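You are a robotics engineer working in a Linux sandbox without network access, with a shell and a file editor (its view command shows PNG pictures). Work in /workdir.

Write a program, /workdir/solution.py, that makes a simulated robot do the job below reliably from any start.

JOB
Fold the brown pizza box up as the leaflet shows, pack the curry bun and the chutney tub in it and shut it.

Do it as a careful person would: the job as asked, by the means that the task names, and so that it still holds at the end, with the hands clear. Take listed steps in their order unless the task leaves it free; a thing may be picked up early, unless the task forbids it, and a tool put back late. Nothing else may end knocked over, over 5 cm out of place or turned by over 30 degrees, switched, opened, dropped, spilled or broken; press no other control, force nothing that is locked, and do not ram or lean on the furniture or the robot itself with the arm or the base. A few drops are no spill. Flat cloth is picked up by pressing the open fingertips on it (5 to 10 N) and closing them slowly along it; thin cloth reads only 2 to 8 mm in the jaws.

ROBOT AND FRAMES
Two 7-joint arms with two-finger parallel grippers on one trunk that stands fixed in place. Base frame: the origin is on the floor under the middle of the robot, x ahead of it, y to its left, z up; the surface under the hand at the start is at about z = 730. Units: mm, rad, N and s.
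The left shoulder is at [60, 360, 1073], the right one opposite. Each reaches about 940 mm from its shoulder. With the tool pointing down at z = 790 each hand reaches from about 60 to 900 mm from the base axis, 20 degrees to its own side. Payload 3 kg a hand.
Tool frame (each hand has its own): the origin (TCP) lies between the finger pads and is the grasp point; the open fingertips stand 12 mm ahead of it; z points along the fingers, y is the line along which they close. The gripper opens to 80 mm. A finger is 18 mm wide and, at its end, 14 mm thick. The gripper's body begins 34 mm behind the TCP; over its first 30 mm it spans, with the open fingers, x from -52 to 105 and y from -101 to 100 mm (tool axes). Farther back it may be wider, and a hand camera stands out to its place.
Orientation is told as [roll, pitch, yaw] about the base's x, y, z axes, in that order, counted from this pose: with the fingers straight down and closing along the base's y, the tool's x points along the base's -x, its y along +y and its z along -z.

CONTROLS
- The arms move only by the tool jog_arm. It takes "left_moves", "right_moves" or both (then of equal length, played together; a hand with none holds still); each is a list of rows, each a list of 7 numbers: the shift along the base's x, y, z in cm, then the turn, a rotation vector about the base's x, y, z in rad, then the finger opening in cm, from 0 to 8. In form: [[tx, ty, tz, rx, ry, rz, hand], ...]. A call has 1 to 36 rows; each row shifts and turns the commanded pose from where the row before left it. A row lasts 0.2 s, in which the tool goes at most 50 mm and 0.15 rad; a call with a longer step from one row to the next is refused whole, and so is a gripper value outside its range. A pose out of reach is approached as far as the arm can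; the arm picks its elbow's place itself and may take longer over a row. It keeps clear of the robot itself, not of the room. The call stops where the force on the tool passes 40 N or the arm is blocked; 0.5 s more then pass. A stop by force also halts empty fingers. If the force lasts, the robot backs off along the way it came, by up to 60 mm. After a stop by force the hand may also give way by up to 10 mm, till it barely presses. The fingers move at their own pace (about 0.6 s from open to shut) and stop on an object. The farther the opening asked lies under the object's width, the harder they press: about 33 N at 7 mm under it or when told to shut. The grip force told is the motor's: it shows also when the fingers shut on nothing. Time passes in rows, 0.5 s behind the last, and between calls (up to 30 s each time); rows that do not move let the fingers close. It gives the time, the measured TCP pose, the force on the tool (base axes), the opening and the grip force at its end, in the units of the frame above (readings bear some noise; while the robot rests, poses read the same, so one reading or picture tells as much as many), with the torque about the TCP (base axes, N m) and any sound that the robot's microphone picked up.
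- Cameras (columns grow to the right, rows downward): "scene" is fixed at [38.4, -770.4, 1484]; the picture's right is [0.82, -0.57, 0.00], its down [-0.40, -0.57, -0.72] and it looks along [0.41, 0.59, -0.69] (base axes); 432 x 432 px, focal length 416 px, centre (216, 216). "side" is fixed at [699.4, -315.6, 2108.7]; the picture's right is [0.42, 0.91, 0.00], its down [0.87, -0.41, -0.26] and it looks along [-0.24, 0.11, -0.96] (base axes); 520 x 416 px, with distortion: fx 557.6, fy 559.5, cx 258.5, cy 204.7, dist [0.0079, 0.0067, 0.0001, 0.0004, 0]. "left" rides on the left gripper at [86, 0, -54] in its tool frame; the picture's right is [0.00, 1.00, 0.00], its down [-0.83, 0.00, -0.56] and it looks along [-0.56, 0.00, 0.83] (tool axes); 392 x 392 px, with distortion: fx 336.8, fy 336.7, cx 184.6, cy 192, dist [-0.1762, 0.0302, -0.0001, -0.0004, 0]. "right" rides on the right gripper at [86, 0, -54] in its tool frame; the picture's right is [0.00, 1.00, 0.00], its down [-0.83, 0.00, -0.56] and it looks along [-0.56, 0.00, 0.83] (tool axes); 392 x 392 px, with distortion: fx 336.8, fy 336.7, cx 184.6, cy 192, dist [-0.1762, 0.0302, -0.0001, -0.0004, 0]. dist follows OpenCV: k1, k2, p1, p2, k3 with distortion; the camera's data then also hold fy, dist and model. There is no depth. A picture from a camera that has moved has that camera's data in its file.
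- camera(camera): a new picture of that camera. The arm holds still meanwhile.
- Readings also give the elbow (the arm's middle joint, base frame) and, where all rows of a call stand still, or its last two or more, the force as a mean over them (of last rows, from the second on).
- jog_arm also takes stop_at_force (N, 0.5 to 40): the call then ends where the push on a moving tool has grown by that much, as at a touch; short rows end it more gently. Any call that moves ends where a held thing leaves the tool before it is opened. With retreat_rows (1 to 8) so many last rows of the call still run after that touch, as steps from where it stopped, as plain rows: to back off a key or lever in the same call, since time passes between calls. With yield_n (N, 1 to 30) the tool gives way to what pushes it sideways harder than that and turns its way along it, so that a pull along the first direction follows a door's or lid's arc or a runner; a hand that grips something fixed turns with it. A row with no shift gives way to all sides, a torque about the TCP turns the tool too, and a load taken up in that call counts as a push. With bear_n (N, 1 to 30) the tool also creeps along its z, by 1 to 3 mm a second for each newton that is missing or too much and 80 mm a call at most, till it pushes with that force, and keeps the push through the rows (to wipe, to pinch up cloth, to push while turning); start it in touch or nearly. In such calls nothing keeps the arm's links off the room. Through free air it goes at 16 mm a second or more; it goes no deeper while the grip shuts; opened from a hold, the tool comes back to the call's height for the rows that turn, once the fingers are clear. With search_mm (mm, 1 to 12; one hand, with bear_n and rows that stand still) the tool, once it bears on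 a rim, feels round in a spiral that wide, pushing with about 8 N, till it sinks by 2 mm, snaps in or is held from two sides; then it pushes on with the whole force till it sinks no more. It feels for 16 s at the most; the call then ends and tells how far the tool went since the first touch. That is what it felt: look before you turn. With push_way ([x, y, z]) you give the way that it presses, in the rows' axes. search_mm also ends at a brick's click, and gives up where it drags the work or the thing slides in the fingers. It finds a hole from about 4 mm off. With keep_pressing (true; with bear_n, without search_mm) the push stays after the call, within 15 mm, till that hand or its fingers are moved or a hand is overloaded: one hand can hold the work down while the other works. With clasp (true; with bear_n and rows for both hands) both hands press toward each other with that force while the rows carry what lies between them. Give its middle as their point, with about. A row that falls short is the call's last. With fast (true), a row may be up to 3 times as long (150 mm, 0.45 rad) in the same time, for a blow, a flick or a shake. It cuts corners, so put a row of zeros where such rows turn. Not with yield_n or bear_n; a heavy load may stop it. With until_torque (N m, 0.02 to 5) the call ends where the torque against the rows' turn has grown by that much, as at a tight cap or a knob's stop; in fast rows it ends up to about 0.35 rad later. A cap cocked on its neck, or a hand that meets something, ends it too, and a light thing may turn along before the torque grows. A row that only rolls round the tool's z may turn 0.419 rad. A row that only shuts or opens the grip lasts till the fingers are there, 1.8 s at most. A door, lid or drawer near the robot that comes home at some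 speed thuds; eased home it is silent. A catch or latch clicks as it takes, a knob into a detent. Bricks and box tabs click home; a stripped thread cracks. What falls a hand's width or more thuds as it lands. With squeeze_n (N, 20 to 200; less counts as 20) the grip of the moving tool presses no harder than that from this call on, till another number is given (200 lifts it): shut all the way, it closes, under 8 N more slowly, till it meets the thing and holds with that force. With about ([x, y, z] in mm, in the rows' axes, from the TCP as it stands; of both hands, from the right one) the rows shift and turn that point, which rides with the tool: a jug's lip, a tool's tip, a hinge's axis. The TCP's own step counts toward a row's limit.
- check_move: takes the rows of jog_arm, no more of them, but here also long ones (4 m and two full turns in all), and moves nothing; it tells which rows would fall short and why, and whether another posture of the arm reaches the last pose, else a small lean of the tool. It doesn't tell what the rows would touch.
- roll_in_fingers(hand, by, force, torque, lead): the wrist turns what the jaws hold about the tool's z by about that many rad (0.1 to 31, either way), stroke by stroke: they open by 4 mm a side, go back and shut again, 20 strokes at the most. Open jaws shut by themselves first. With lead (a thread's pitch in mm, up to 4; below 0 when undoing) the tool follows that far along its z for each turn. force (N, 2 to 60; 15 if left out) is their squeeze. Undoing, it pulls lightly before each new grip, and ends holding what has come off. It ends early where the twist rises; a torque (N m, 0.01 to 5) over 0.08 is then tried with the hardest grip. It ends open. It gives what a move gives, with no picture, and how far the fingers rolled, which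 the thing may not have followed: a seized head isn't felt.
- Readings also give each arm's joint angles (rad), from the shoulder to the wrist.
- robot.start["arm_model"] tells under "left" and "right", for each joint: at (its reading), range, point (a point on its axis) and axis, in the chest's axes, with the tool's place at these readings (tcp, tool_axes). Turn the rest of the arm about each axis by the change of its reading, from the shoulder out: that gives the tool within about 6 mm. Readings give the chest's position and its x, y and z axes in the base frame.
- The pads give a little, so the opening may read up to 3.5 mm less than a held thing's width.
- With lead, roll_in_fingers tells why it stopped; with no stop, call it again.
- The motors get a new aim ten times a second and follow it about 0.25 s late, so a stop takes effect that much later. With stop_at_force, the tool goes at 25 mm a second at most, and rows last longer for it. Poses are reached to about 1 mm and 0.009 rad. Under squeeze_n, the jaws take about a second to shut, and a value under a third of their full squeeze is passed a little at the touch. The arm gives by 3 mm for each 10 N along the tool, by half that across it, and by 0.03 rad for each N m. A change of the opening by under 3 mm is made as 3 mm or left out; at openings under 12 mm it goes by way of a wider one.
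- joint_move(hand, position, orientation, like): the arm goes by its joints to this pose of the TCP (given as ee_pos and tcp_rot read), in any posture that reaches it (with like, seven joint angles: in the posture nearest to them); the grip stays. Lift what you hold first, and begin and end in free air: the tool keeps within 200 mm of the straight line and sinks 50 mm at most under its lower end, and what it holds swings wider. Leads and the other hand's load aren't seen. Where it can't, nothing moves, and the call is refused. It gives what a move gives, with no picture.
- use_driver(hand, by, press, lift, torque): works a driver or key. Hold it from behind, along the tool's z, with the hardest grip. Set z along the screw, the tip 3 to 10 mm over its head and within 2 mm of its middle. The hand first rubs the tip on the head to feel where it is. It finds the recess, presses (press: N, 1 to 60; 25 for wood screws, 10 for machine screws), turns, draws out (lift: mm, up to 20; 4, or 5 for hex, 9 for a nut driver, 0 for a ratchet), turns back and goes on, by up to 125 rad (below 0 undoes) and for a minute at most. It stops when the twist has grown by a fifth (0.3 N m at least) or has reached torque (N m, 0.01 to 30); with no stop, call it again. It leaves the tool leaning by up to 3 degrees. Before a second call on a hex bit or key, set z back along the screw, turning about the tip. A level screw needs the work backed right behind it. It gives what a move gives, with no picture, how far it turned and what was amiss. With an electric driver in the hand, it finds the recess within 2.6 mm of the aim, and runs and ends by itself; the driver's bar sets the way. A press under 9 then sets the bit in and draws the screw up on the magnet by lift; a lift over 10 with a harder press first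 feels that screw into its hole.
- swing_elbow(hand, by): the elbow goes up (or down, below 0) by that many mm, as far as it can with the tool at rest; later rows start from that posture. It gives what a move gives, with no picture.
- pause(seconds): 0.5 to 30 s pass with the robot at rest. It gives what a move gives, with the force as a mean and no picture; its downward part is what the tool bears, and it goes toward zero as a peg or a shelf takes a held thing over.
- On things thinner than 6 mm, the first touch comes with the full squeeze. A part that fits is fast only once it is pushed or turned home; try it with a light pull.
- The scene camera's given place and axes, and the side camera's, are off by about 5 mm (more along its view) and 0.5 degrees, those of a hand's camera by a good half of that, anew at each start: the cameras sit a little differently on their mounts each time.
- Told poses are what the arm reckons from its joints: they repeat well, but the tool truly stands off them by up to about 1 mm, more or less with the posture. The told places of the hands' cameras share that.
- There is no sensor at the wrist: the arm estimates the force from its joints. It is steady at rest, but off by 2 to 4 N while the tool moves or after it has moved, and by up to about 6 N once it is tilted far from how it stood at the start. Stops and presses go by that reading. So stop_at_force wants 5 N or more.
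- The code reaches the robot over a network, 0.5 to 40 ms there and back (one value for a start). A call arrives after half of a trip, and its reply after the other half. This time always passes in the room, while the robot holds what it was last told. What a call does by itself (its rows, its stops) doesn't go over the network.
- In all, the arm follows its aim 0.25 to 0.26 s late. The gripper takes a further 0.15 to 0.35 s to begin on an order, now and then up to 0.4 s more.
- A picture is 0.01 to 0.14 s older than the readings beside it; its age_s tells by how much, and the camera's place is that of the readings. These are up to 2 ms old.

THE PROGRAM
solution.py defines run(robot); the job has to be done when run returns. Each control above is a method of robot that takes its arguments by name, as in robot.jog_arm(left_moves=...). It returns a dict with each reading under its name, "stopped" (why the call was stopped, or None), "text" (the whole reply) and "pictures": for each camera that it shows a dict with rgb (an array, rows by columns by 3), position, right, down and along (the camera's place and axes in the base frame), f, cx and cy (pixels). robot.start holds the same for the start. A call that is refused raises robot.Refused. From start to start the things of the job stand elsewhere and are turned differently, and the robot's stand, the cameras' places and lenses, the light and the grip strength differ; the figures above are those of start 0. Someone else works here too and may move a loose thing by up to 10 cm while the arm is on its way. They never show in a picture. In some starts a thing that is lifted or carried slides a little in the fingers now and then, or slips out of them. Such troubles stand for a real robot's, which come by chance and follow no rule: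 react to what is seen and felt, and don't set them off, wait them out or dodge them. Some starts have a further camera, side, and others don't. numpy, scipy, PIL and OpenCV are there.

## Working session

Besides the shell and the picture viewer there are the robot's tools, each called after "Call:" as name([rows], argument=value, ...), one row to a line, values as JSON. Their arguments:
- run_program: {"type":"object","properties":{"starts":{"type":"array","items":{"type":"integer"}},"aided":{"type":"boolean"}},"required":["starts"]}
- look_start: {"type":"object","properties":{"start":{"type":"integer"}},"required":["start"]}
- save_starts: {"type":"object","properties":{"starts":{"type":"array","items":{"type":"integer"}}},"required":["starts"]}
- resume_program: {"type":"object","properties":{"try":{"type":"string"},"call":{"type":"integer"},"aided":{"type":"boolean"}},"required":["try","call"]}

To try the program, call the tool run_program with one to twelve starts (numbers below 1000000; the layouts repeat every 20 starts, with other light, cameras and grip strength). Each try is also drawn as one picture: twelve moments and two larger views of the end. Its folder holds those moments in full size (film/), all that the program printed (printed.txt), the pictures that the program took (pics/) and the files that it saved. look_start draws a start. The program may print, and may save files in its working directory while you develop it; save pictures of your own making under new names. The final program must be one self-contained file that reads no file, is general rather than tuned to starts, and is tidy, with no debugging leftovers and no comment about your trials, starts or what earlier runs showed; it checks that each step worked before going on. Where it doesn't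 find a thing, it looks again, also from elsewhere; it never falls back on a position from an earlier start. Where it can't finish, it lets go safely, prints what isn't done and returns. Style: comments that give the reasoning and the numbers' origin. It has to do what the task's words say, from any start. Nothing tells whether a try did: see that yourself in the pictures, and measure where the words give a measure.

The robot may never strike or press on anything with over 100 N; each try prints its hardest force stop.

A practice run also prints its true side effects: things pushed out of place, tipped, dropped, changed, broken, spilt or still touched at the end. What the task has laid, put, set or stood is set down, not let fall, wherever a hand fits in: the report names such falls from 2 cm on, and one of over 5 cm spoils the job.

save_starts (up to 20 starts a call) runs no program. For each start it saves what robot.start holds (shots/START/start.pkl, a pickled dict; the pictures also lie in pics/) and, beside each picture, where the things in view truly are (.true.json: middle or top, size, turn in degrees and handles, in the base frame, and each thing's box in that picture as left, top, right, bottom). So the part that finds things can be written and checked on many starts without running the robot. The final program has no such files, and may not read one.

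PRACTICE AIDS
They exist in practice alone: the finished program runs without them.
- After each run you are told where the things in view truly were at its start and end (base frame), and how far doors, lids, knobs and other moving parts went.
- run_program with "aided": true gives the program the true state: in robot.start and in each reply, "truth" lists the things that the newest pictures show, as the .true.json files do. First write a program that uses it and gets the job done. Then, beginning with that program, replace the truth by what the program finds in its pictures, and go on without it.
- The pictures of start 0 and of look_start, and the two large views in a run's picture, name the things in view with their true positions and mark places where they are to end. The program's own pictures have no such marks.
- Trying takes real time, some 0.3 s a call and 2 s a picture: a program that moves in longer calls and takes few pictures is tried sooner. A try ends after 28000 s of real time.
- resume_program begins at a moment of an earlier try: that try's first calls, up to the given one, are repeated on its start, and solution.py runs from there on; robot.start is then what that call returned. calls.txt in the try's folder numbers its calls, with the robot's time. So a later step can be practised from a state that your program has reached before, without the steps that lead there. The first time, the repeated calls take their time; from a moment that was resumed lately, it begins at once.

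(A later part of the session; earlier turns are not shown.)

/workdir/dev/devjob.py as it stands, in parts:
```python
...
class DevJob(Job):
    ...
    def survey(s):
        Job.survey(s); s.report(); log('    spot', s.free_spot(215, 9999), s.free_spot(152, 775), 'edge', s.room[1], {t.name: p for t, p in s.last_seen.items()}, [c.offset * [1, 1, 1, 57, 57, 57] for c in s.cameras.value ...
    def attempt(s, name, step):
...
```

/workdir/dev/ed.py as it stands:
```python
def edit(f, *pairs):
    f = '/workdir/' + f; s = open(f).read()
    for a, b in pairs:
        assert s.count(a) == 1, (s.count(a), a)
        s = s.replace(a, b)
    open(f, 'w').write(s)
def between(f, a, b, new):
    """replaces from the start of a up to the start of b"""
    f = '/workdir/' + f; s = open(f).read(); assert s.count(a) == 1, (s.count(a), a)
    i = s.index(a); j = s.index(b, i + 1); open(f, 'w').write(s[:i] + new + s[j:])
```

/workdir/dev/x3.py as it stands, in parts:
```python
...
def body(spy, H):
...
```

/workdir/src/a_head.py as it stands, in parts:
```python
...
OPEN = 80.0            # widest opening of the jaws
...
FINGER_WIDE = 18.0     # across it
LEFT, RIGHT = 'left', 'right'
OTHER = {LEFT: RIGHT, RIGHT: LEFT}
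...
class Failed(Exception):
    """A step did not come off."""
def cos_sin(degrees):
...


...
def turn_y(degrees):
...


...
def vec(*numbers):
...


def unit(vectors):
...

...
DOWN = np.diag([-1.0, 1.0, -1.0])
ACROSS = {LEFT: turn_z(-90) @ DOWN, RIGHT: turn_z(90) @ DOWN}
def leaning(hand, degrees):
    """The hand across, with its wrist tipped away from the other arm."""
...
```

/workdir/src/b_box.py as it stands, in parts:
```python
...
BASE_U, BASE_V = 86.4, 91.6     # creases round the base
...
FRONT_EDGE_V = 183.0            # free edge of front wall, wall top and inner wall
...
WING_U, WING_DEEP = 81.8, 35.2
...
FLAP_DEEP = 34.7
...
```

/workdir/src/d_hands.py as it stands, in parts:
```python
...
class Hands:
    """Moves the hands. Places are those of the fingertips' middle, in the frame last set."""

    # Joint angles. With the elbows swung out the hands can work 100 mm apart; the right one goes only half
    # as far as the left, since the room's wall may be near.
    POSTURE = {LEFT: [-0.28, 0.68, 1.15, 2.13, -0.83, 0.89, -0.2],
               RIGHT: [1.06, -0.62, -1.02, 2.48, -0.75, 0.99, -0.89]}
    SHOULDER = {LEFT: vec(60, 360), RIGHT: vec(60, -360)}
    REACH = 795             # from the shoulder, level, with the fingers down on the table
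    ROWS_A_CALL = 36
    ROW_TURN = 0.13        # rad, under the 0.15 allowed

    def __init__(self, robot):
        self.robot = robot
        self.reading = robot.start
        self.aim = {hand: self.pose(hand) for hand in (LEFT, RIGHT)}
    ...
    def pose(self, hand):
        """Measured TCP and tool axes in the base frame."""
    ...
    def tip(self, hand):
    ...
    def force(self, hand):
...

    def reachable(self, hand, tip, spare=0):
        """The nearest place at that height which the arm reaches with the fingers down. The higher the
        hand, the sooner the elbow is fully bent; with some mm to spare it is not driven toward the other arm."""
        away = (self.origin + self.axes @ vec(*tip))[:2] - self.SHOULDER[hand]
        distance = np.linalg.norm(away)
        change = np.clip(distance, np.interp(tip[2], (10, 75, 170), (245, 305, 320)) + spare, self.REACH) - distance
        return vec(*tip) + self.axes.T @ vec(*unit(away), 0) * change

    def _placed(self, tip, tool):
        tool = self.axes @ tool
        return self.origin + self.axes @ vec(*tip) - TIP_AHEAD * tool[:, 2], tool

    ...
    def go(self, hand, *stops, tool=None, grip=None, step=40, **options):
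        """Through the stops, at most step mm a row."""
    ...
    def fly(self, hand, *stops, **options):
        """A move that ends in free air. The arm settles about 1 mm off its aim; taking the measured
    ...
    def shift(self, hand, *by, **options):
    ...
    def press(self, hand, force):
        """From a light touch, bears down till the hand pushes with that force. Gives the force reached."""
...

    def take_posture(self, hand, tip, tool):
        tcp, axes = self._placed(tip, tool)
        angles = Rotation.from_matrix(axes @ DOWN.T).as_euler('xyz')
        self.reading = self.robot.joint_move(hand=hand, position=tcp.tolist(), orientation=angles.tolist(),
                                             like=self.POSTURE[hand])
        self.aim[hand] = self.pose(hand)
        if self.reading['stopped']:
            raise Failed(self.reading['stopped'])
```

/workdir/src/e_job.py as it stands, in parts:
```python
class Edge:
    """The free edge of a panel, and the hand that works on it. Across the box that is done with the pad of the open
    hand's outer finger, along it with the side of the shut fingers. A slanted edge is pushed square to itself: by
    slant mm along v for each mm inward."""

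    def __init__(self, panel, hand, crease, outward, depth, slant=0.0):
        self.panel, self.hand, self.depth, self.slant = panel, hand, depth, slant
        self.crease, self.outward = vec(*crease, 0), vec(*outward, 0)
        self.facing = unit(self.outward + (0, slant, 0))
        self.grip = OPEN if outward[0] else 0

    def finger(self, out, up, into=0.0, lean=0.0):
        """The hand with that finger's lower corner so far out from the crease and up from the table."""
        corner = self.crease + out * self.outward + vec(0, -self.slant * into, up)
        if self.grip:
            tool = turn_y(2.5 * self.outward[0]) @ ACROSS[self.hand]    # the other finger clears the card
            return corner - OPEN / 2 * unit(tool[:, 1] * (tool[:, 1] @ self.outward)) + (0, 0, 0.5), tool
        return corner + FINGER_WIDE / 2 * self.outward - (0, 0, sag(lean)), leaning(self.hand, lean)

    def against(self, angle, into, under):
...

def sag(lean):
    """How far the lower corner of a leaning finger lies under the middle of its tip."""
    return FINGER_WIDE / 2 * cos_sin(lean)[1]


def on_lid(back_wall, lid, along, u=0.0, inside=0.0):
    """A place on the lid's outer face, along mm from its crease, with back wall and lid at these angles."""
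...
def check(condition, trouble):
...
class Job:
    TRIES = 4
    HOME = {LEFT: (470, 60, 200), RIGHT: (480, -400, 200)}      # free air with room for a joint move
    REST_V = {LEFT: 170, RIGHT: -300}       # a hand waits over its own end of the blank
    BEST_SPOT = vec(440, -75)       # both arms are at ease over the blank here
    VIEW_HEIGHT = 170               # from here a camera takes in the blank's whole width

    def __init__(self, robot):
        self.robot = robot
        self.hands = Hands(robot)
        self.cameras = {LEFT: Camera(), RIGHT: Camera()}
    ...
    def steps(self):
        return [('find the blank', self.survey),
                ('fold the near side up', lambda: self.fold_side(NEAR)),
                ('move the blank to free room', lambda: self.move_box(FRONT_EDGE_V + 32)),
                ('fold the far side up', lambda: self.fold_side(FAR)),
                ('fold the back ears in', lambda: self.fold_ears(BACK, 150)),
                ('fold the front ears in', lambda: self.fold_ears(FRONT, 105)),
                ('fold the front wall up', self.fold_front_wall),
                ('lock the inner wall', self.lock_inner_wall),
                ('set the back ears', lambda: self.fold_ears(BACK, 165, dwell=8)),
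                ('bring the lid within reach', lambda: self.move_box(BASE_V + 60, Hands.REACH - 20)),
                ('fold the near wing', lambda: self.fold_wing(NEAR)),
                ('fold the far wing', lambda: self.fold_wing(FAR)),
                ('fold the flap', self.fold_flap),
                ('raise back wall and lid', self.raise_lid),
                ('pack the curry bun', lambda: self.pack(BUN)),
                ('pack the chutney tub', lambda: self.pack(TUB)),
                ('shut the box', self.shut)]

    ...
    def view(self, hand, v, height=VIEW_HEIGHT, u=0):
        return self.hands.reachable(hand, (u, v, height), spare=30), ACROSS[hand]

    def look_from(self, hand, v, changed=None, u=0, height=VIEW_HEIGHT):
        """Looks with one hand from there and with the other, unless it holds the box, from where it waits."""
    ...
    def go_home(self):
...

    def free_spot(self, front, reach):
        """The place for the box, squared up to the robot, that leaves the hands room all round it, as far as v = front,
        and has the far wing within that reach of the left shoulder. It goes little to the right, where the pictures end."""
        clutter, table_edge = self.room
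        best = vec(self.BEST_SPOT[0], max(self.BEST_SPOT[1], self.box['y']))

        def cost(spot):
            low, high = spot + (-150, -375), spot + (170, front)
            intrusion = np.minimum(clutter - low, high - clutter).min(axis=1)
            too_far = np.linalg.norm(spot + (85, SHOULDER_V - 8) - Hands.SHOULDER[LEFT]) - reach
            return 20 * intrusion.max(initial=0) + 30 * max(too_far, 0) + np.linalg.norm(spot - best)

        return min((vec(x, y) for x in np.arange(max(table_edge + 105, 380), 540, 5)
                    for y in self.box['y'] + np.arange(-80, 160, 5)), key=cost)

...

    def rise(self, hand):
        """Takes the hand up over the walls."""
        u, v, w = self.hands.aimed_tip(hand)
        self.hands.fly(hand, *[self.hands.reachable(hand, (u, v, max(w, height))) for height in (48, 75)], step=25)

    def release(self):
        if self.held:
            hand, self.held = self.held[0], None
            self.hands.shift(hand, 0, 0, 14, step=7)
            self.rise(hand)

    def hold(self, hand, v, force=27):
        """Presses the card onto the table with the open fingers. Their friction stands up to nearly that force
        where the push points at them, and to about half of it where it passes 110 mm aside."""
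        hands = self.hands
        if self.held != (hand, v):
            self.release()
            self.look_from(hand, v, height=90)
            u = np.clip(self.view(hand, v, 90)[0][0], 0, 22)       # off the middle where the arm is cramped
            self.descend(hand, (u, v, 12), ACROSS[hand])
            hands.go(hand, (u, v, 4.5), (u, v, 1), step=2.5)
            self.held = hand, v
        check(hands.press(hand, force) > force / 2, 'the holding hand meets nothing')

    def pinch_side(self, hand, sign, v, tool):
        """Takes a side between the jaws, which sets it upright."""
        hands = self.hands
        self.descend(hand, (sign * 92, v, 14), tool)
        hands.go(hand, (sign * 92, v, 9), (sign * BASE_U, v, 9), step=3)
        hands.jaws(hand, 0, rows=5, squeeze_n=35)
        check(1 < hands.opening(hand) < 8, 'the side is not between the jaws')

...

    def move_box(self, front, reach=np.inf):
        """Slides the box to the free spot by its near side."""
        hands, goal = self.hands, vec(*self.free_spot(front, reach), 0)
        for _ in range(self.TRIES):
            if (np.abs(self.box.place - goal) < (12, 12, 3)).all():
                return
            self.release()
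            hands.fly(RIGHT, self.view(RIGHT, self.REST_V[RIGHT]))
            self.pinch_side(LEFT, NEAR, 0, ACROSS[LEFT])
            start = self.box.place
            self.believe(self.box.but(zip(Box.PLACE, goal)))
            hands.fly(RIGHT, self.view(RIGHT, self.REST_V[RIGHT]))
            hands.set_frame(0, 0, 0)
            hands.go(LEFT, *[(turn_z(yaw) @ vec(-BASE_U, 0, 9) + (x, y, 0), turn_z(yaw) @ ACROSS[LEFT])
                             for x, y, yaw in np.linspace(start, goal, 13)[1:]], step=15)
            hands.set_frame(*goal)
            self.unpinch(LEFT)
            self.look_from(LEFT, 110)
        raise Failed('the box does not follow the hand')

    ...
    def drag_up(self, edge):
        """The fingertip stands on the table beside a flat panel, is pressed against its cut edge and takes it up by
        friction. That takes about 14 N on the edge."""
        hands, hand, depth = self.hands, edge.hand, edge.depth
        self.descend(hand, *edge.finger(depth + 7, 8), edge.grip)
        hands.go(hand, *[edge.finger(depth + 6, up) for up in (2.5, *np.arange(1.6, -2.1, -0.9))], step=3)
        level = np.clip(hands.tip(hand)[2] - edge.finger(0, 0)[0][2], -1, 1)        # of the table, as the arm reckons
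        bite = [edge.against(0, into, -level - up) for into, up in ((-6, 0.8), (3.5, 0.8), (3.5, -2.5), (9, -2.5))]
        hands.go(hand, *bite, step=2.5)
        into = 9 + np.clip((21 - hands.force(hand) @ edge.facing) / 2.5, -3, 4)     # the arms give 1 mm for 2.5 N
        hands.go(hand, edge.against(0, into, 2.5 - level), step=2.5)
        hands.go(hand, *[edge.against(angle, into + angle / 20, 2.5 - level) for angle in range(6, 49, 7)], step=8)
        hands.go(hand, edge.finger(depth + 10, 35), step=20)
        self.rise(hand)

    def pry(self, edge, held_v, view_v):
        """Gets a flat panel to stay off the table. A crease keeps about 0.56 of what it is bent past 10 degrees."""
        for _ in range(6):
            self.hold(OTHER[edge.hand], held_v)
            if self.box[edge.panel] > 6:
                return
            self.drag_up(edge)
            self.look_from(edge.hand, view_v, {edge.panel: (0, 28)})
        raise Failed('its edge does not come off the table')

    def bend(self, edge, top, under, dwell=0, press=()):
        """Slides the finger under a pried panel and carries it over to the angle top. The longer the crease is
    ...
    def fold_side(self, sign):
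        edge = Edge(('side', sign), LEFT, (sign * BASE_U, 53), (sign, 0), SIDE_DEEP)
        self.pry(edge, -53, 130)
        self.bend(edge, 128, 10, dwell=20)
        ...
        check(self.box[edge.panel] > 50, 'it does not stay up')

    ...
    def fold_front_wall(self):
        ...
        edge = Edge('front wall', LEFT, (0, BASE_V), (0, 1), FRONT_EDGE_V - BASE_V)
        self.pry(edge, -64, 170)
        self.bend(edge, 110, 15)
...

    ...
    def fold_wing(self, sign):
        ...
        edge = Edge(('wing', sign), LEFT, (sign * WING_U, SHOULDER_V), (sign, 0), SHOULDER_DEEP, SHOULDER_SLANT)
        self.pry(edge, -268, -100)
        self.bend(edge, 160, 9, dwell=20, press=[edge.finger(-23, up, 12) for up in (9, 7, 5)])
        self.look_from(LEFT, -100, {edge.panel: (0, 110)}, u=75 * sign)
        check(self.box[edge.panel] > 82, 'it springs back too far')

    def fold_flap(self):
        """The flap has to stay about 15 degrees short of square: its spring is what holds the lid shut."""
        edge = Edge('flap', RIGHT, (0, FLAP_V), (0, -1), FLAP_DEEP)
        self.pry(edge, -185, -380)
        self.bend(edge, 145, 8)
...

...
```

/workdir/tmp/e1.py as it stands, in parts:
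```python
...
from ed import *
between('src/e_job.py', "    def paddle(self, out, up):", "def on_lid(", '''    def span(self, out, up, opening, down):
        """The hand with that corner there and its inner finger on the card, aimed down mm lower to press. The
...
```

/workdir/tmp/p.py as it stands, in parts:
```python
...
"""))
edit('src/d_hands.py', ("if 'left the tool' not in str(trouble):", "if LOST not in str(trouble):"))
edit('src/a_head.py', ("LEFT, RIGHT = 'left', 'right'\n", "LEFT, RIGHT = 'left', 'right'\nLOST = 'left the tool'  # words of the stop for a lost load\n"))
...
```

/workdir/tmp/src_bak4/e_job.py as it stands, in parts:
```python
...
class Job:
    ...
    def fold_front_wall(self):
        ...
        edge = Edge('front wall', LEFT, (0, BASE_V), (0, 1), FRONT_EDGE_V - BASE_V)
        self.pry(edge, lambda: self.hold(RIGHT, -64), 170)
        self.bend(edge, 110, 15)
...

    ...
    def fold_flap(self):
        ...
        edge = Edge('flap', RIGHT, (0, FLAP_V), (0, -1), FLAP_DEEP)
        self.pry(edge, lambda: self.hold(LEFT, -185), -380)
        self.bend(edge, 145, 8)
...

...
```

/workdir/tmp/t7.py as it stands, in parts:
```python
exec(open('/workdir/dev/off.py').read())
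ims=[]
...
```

```bash
cd /workdir; cat > tmp/e2.py <<'EOF'
import sys; sys.path.insert(0, '/workdir/dev')
from ed import *
between('src/d_hands.py', '    # Joint angles.', '    SHOULDER =', '''    # Joint angles. With the elbows swung out the hands can work 100 mm apart, else only 200.
    POSTURE = {LEFT: vec(-0.68, 0.28, 1.32, 2.34, -0.4, 0.78, -0.65),
               RIGHT: vec(1.3, -0.88, -1.4, 2.55, -1.02, 1.1, -0.95)}
''')
s = open('/workdir/src/d_hands.py').read(); i = s.index('    def take_posture')
open('/workdir/src/d_hands.py', 'w').write(s[:i] + '''    def right_elbow_out(self):
        """Whether it stands well outside the upright plane through shoulder and hand: 250 mm in POSTURE. The arm
        draws it in by itself when the hand comes close to the body."""
        x, y = unit(self.pose(RIGHT)[0][:2] - self.SHOULDER[RIGHT])
        return (vec(*self.reading['right_elbow'][:2]) - self.SHOULDER[RIGHT]) @ (y, -x) > 195

    def take_posture(self, hand, tip, tool):
        """In stages, so that the hand does not swing wide on the way."""
        tcp, axes = self._placed(tip, tool)
        angles = Rotation.from_matrix(axes @ DOWN.T).as_euler('xyz')
        joints = vec(*self.reading[hand + '_joint angles'])
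        stages = math.ceil(np.abs(self.POSTURE[hand] - joints).max() / 0.6)
        for like in np.linspace(joints, self.POSTURE[hand], stages + 1)[1:]:
            self.reading = self.robot.joint_move(hand=hand, position=tcp.tolist(), orientation=angles.tolist(),
                                                 like=like.tolist())
            self.aim[hand] = self.pose(hand)
            if self.reading['stopped']:
                raise Failed(self.reading['stopped'])
''')
edit('src/e_job.py',
 ("RIGHT: (480, -400, 200)}", "RIGHT: (480, -370, 200)}"),
 ("""    slant mm along v for each mm inward.\"\"\"

    def __init__(self, panel, hand, crease, outward, depth, slant=0.0):
        self.panel, self.hand, self.depth, self.slant = panel, hand, depth, slant
""", """    slant mm along v for each mm inward. bite is the push that the held box stands up to there.\"\"\"

    def __init__(self, panel, hand, crease, outward, depth, slant=0.0, bite=21):
        self.panel, self.hand, self.depth, self.slant, self.bite = panel, hand, depth, slant, bite
"""),
 ("""        corner = self.crease + out * self.outward + vec(0, -self.slant * into, up)
        if self.grip:
            tool = turn_y(2.5 * self.outward[0]) @ ACROSS[self.hand]    # the other finger clears the card
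            return corner - OPEN / 2 * unit(tool[:, 1] * (tool[:, 1] @ self.outward)) + (0, 0, 0.5), tool
        return corner + FINGER_WIDE / 2 * self.outward - (0, 0, sag(lean)), leaning(self.hand, lean)
""", """        corner = self.crease + out * self.outward + vec(0, -self.slant * into, up + 0.5)
        if self.grip:       # the wrist is tipped outward by about as much as a hard push tips it inward
            tool = turn_y(2.5 * self.outward[0]) @ ACROSS[self.hand]
            return corner - OPEN / 2 * unit(tool[:, 1] * (tool[:, 1] @ self.outward)), tool
        return corner + FINGER_WIDE / 2 * (self.outward - (0, 0, cos_sin(lean)[1])), leaning(self.hand, 3.5 + lean)
"""),
 ('''def sag(lean):
    """How far the lower corner of a leaning finger lies under the middle of its tip."""
    return FINGER_WIDE / 2 * cos_sin(lean)[1]


''', ''),
 ("np.clip((21 - hands.force(hand) @ edge.facing) / 2.5, -3, 4)     #", "np.clip((edge.bite - hands.force(hand) @ edge.facing) / 2.5, -3, 4)     #"),
 ("    def rise(self, hand):", "    def rise(self, hand, spare=0):"),
 ("(u, v, max(w, height))) for height in (48, 75)], step=25)", "(u, v, max(w, height)), spare) for height in (48, 75)],\n                       step=25)"),
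 ("""            self.hands.shift(hand, 0, 0, 14, step=7)
            self.rise(hand)
""", """            self.hands.shift(hand, 0, 0, 14, step=7)
            self.rise(hand, spare=45)
"""),
 ("    def pry(self, edge, held_v, view_v):", "    def pry(self, edge, hold, view_v):"),
 ("            self.hold(OTHER[edge.hand], held_v)\n", "            hold()\n"),
 ("self.pry(edge, -53, 130)", "self.pry(edge, lambda: self.hold(RIGHT, -53), 130)"),
 ("self.pry(edge, -64, 170)", "self.pry(edge, lambda: self.hold(RIGHT, -64), 170)"),
 ("self.pry(edge, -185, -380)", "self.pry(edge, lambda: self.hold(LEFT, -185), -380)"),
 ("(0, -1), FLAP_DEEP)", "(0, -1), FLAP_DEEP, bite=26)"),
 ("""        self.pry(edge, -268, -100)
        self.bend(edge, 160, 9, dwell=20, press=[edge.finger(-23, up, 12) for up in (9, 7, 5)])
""", """        self.pry(edge, lambda: self.hold(RIGHT, -272, u=-9 * sign, grip=72), -100)      # clear of both wings' sweep
        edge = Edge(edge.panel, LEFT, (sign * WING_U, -174), (sign, 0), WING_DEEP)
        self.bend(edge, 160, 7, dwell=20, press=[edge.finger(-26, up) for up in (9, 7, 5)])
"""),
 ("def free_spot(self, front, reach):", "def free_spot(self, beyond, reach):"),
 ("spot + (170, front)", "spot + beyond"),
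 ("all round it, as far as v = front,", "all round it, up to the (u, v) beyond,"),
 ("def move_box(self, front, reach=np.inf):", "def move_box(self, beyond, reach=np.inf):"),
 ("self.free_spot(front, reach)", "self.free_spot(beyond, reach)"),
 ("self.move_box(FRONT_EDGE_V + 32)", "self.move_box((170, FRONT_EDGE_V + 32))"),
 ("self.move_box(BASE_V + 60, Hands.REACH - 20)", "self.move_box((152, BASE_V + 45), Hands.REACH - 20)"),
)
between('src/e_job.py', '    def hold(self, hand', '    def pinch_side', '''    def hold(self, hand, v, force=28, u=None, grip=OPEN):
        """Presses the card onto the table with the open fingers. Their friction stands up to nearly that force
        where the push points at them, and to about half of it where it passes 110 mm aside."""
        hands = self.hands
        if self.held != (hand, v, u):
            self.release()
            if not hands.right_elbow_out():
                self.go_home()
            self.look_from(hand, v, height=90)
            above = self.view(hand, v, 45)[0]       # off the middle where the arm is cramped
            place = np.clip(above[0], 0, 45) if u is None else u, v
            hands.fly(hand, above, (*place, 12), grip=grip, step=30)
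            hands.go(hand, (*place, 4.5), (*place, 1), step=2.5)
            self.held = hand, v, u
        check(hands.press(hand, force) > force / 2, 'the holding hand meets nothing')

''')
edit('src/e_job.py', ("return self.hands.reachable(hand, (u, v, height), spare=30), ACROSS[hand]", "return self.hands.reachable(hand, (u, v, height), spare=1), ACROSS[hand]"),
  ("self.rise(hand, spare=45)", "self.rise(hand, spare=1)"))
between('src/d_hands.py', '    def reachable(', '    def _placed', '''    def reachable(self, hand, tip, easy=False):
        """The nearest place at that height which the arm reaches with the fingers down; if easy, without drawing its
        elbow in. The higher the hand, the sooner the arm meets the body."""
        away = (self.origin + self.axes @ vec(*tip))[:2] - self.SHOULDER[hand]
        distance = np.linalg.norm(away)
        least = np.interp(tip[2], (10, 45, 75, 170), (290, 335, 340, 345) if easy else (245, 277, 305, 320))
        return vec(*tip) + self.axes.T @ vec(*unit(away), 0) * (np.clip(distance, least, self.REACH) - distance)

''')
edit('src/e_job.py', ("(u, v, height), spare=1)", "(u, v, height), easy=True)"), ("self.rise(hand, spare=1)", "self.rise(hand, easy=True)"),
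  ("def rise(self, hand, spare=0)", "def rise(self, hand, easy=False)"), ("max(w, height)), spare)", "max(w, height)), easy)"))
edit('dev/devjob.py', ("s.free_spot(215, 9999), s.free_spot(152, 775)", "s.free_spot((170, 215), 9999), s.free_spot((152, 137), 775)"))
EOF
python3 tmp/e2.py; grep -n "sag(\|spare" src/*.py; ./mk trust=0 tries=3
```

```text
src/c_sight.py:25:    """Blocks in the tool frame (low and high corner) that enclose a hand, with a few mm to spare."""
```

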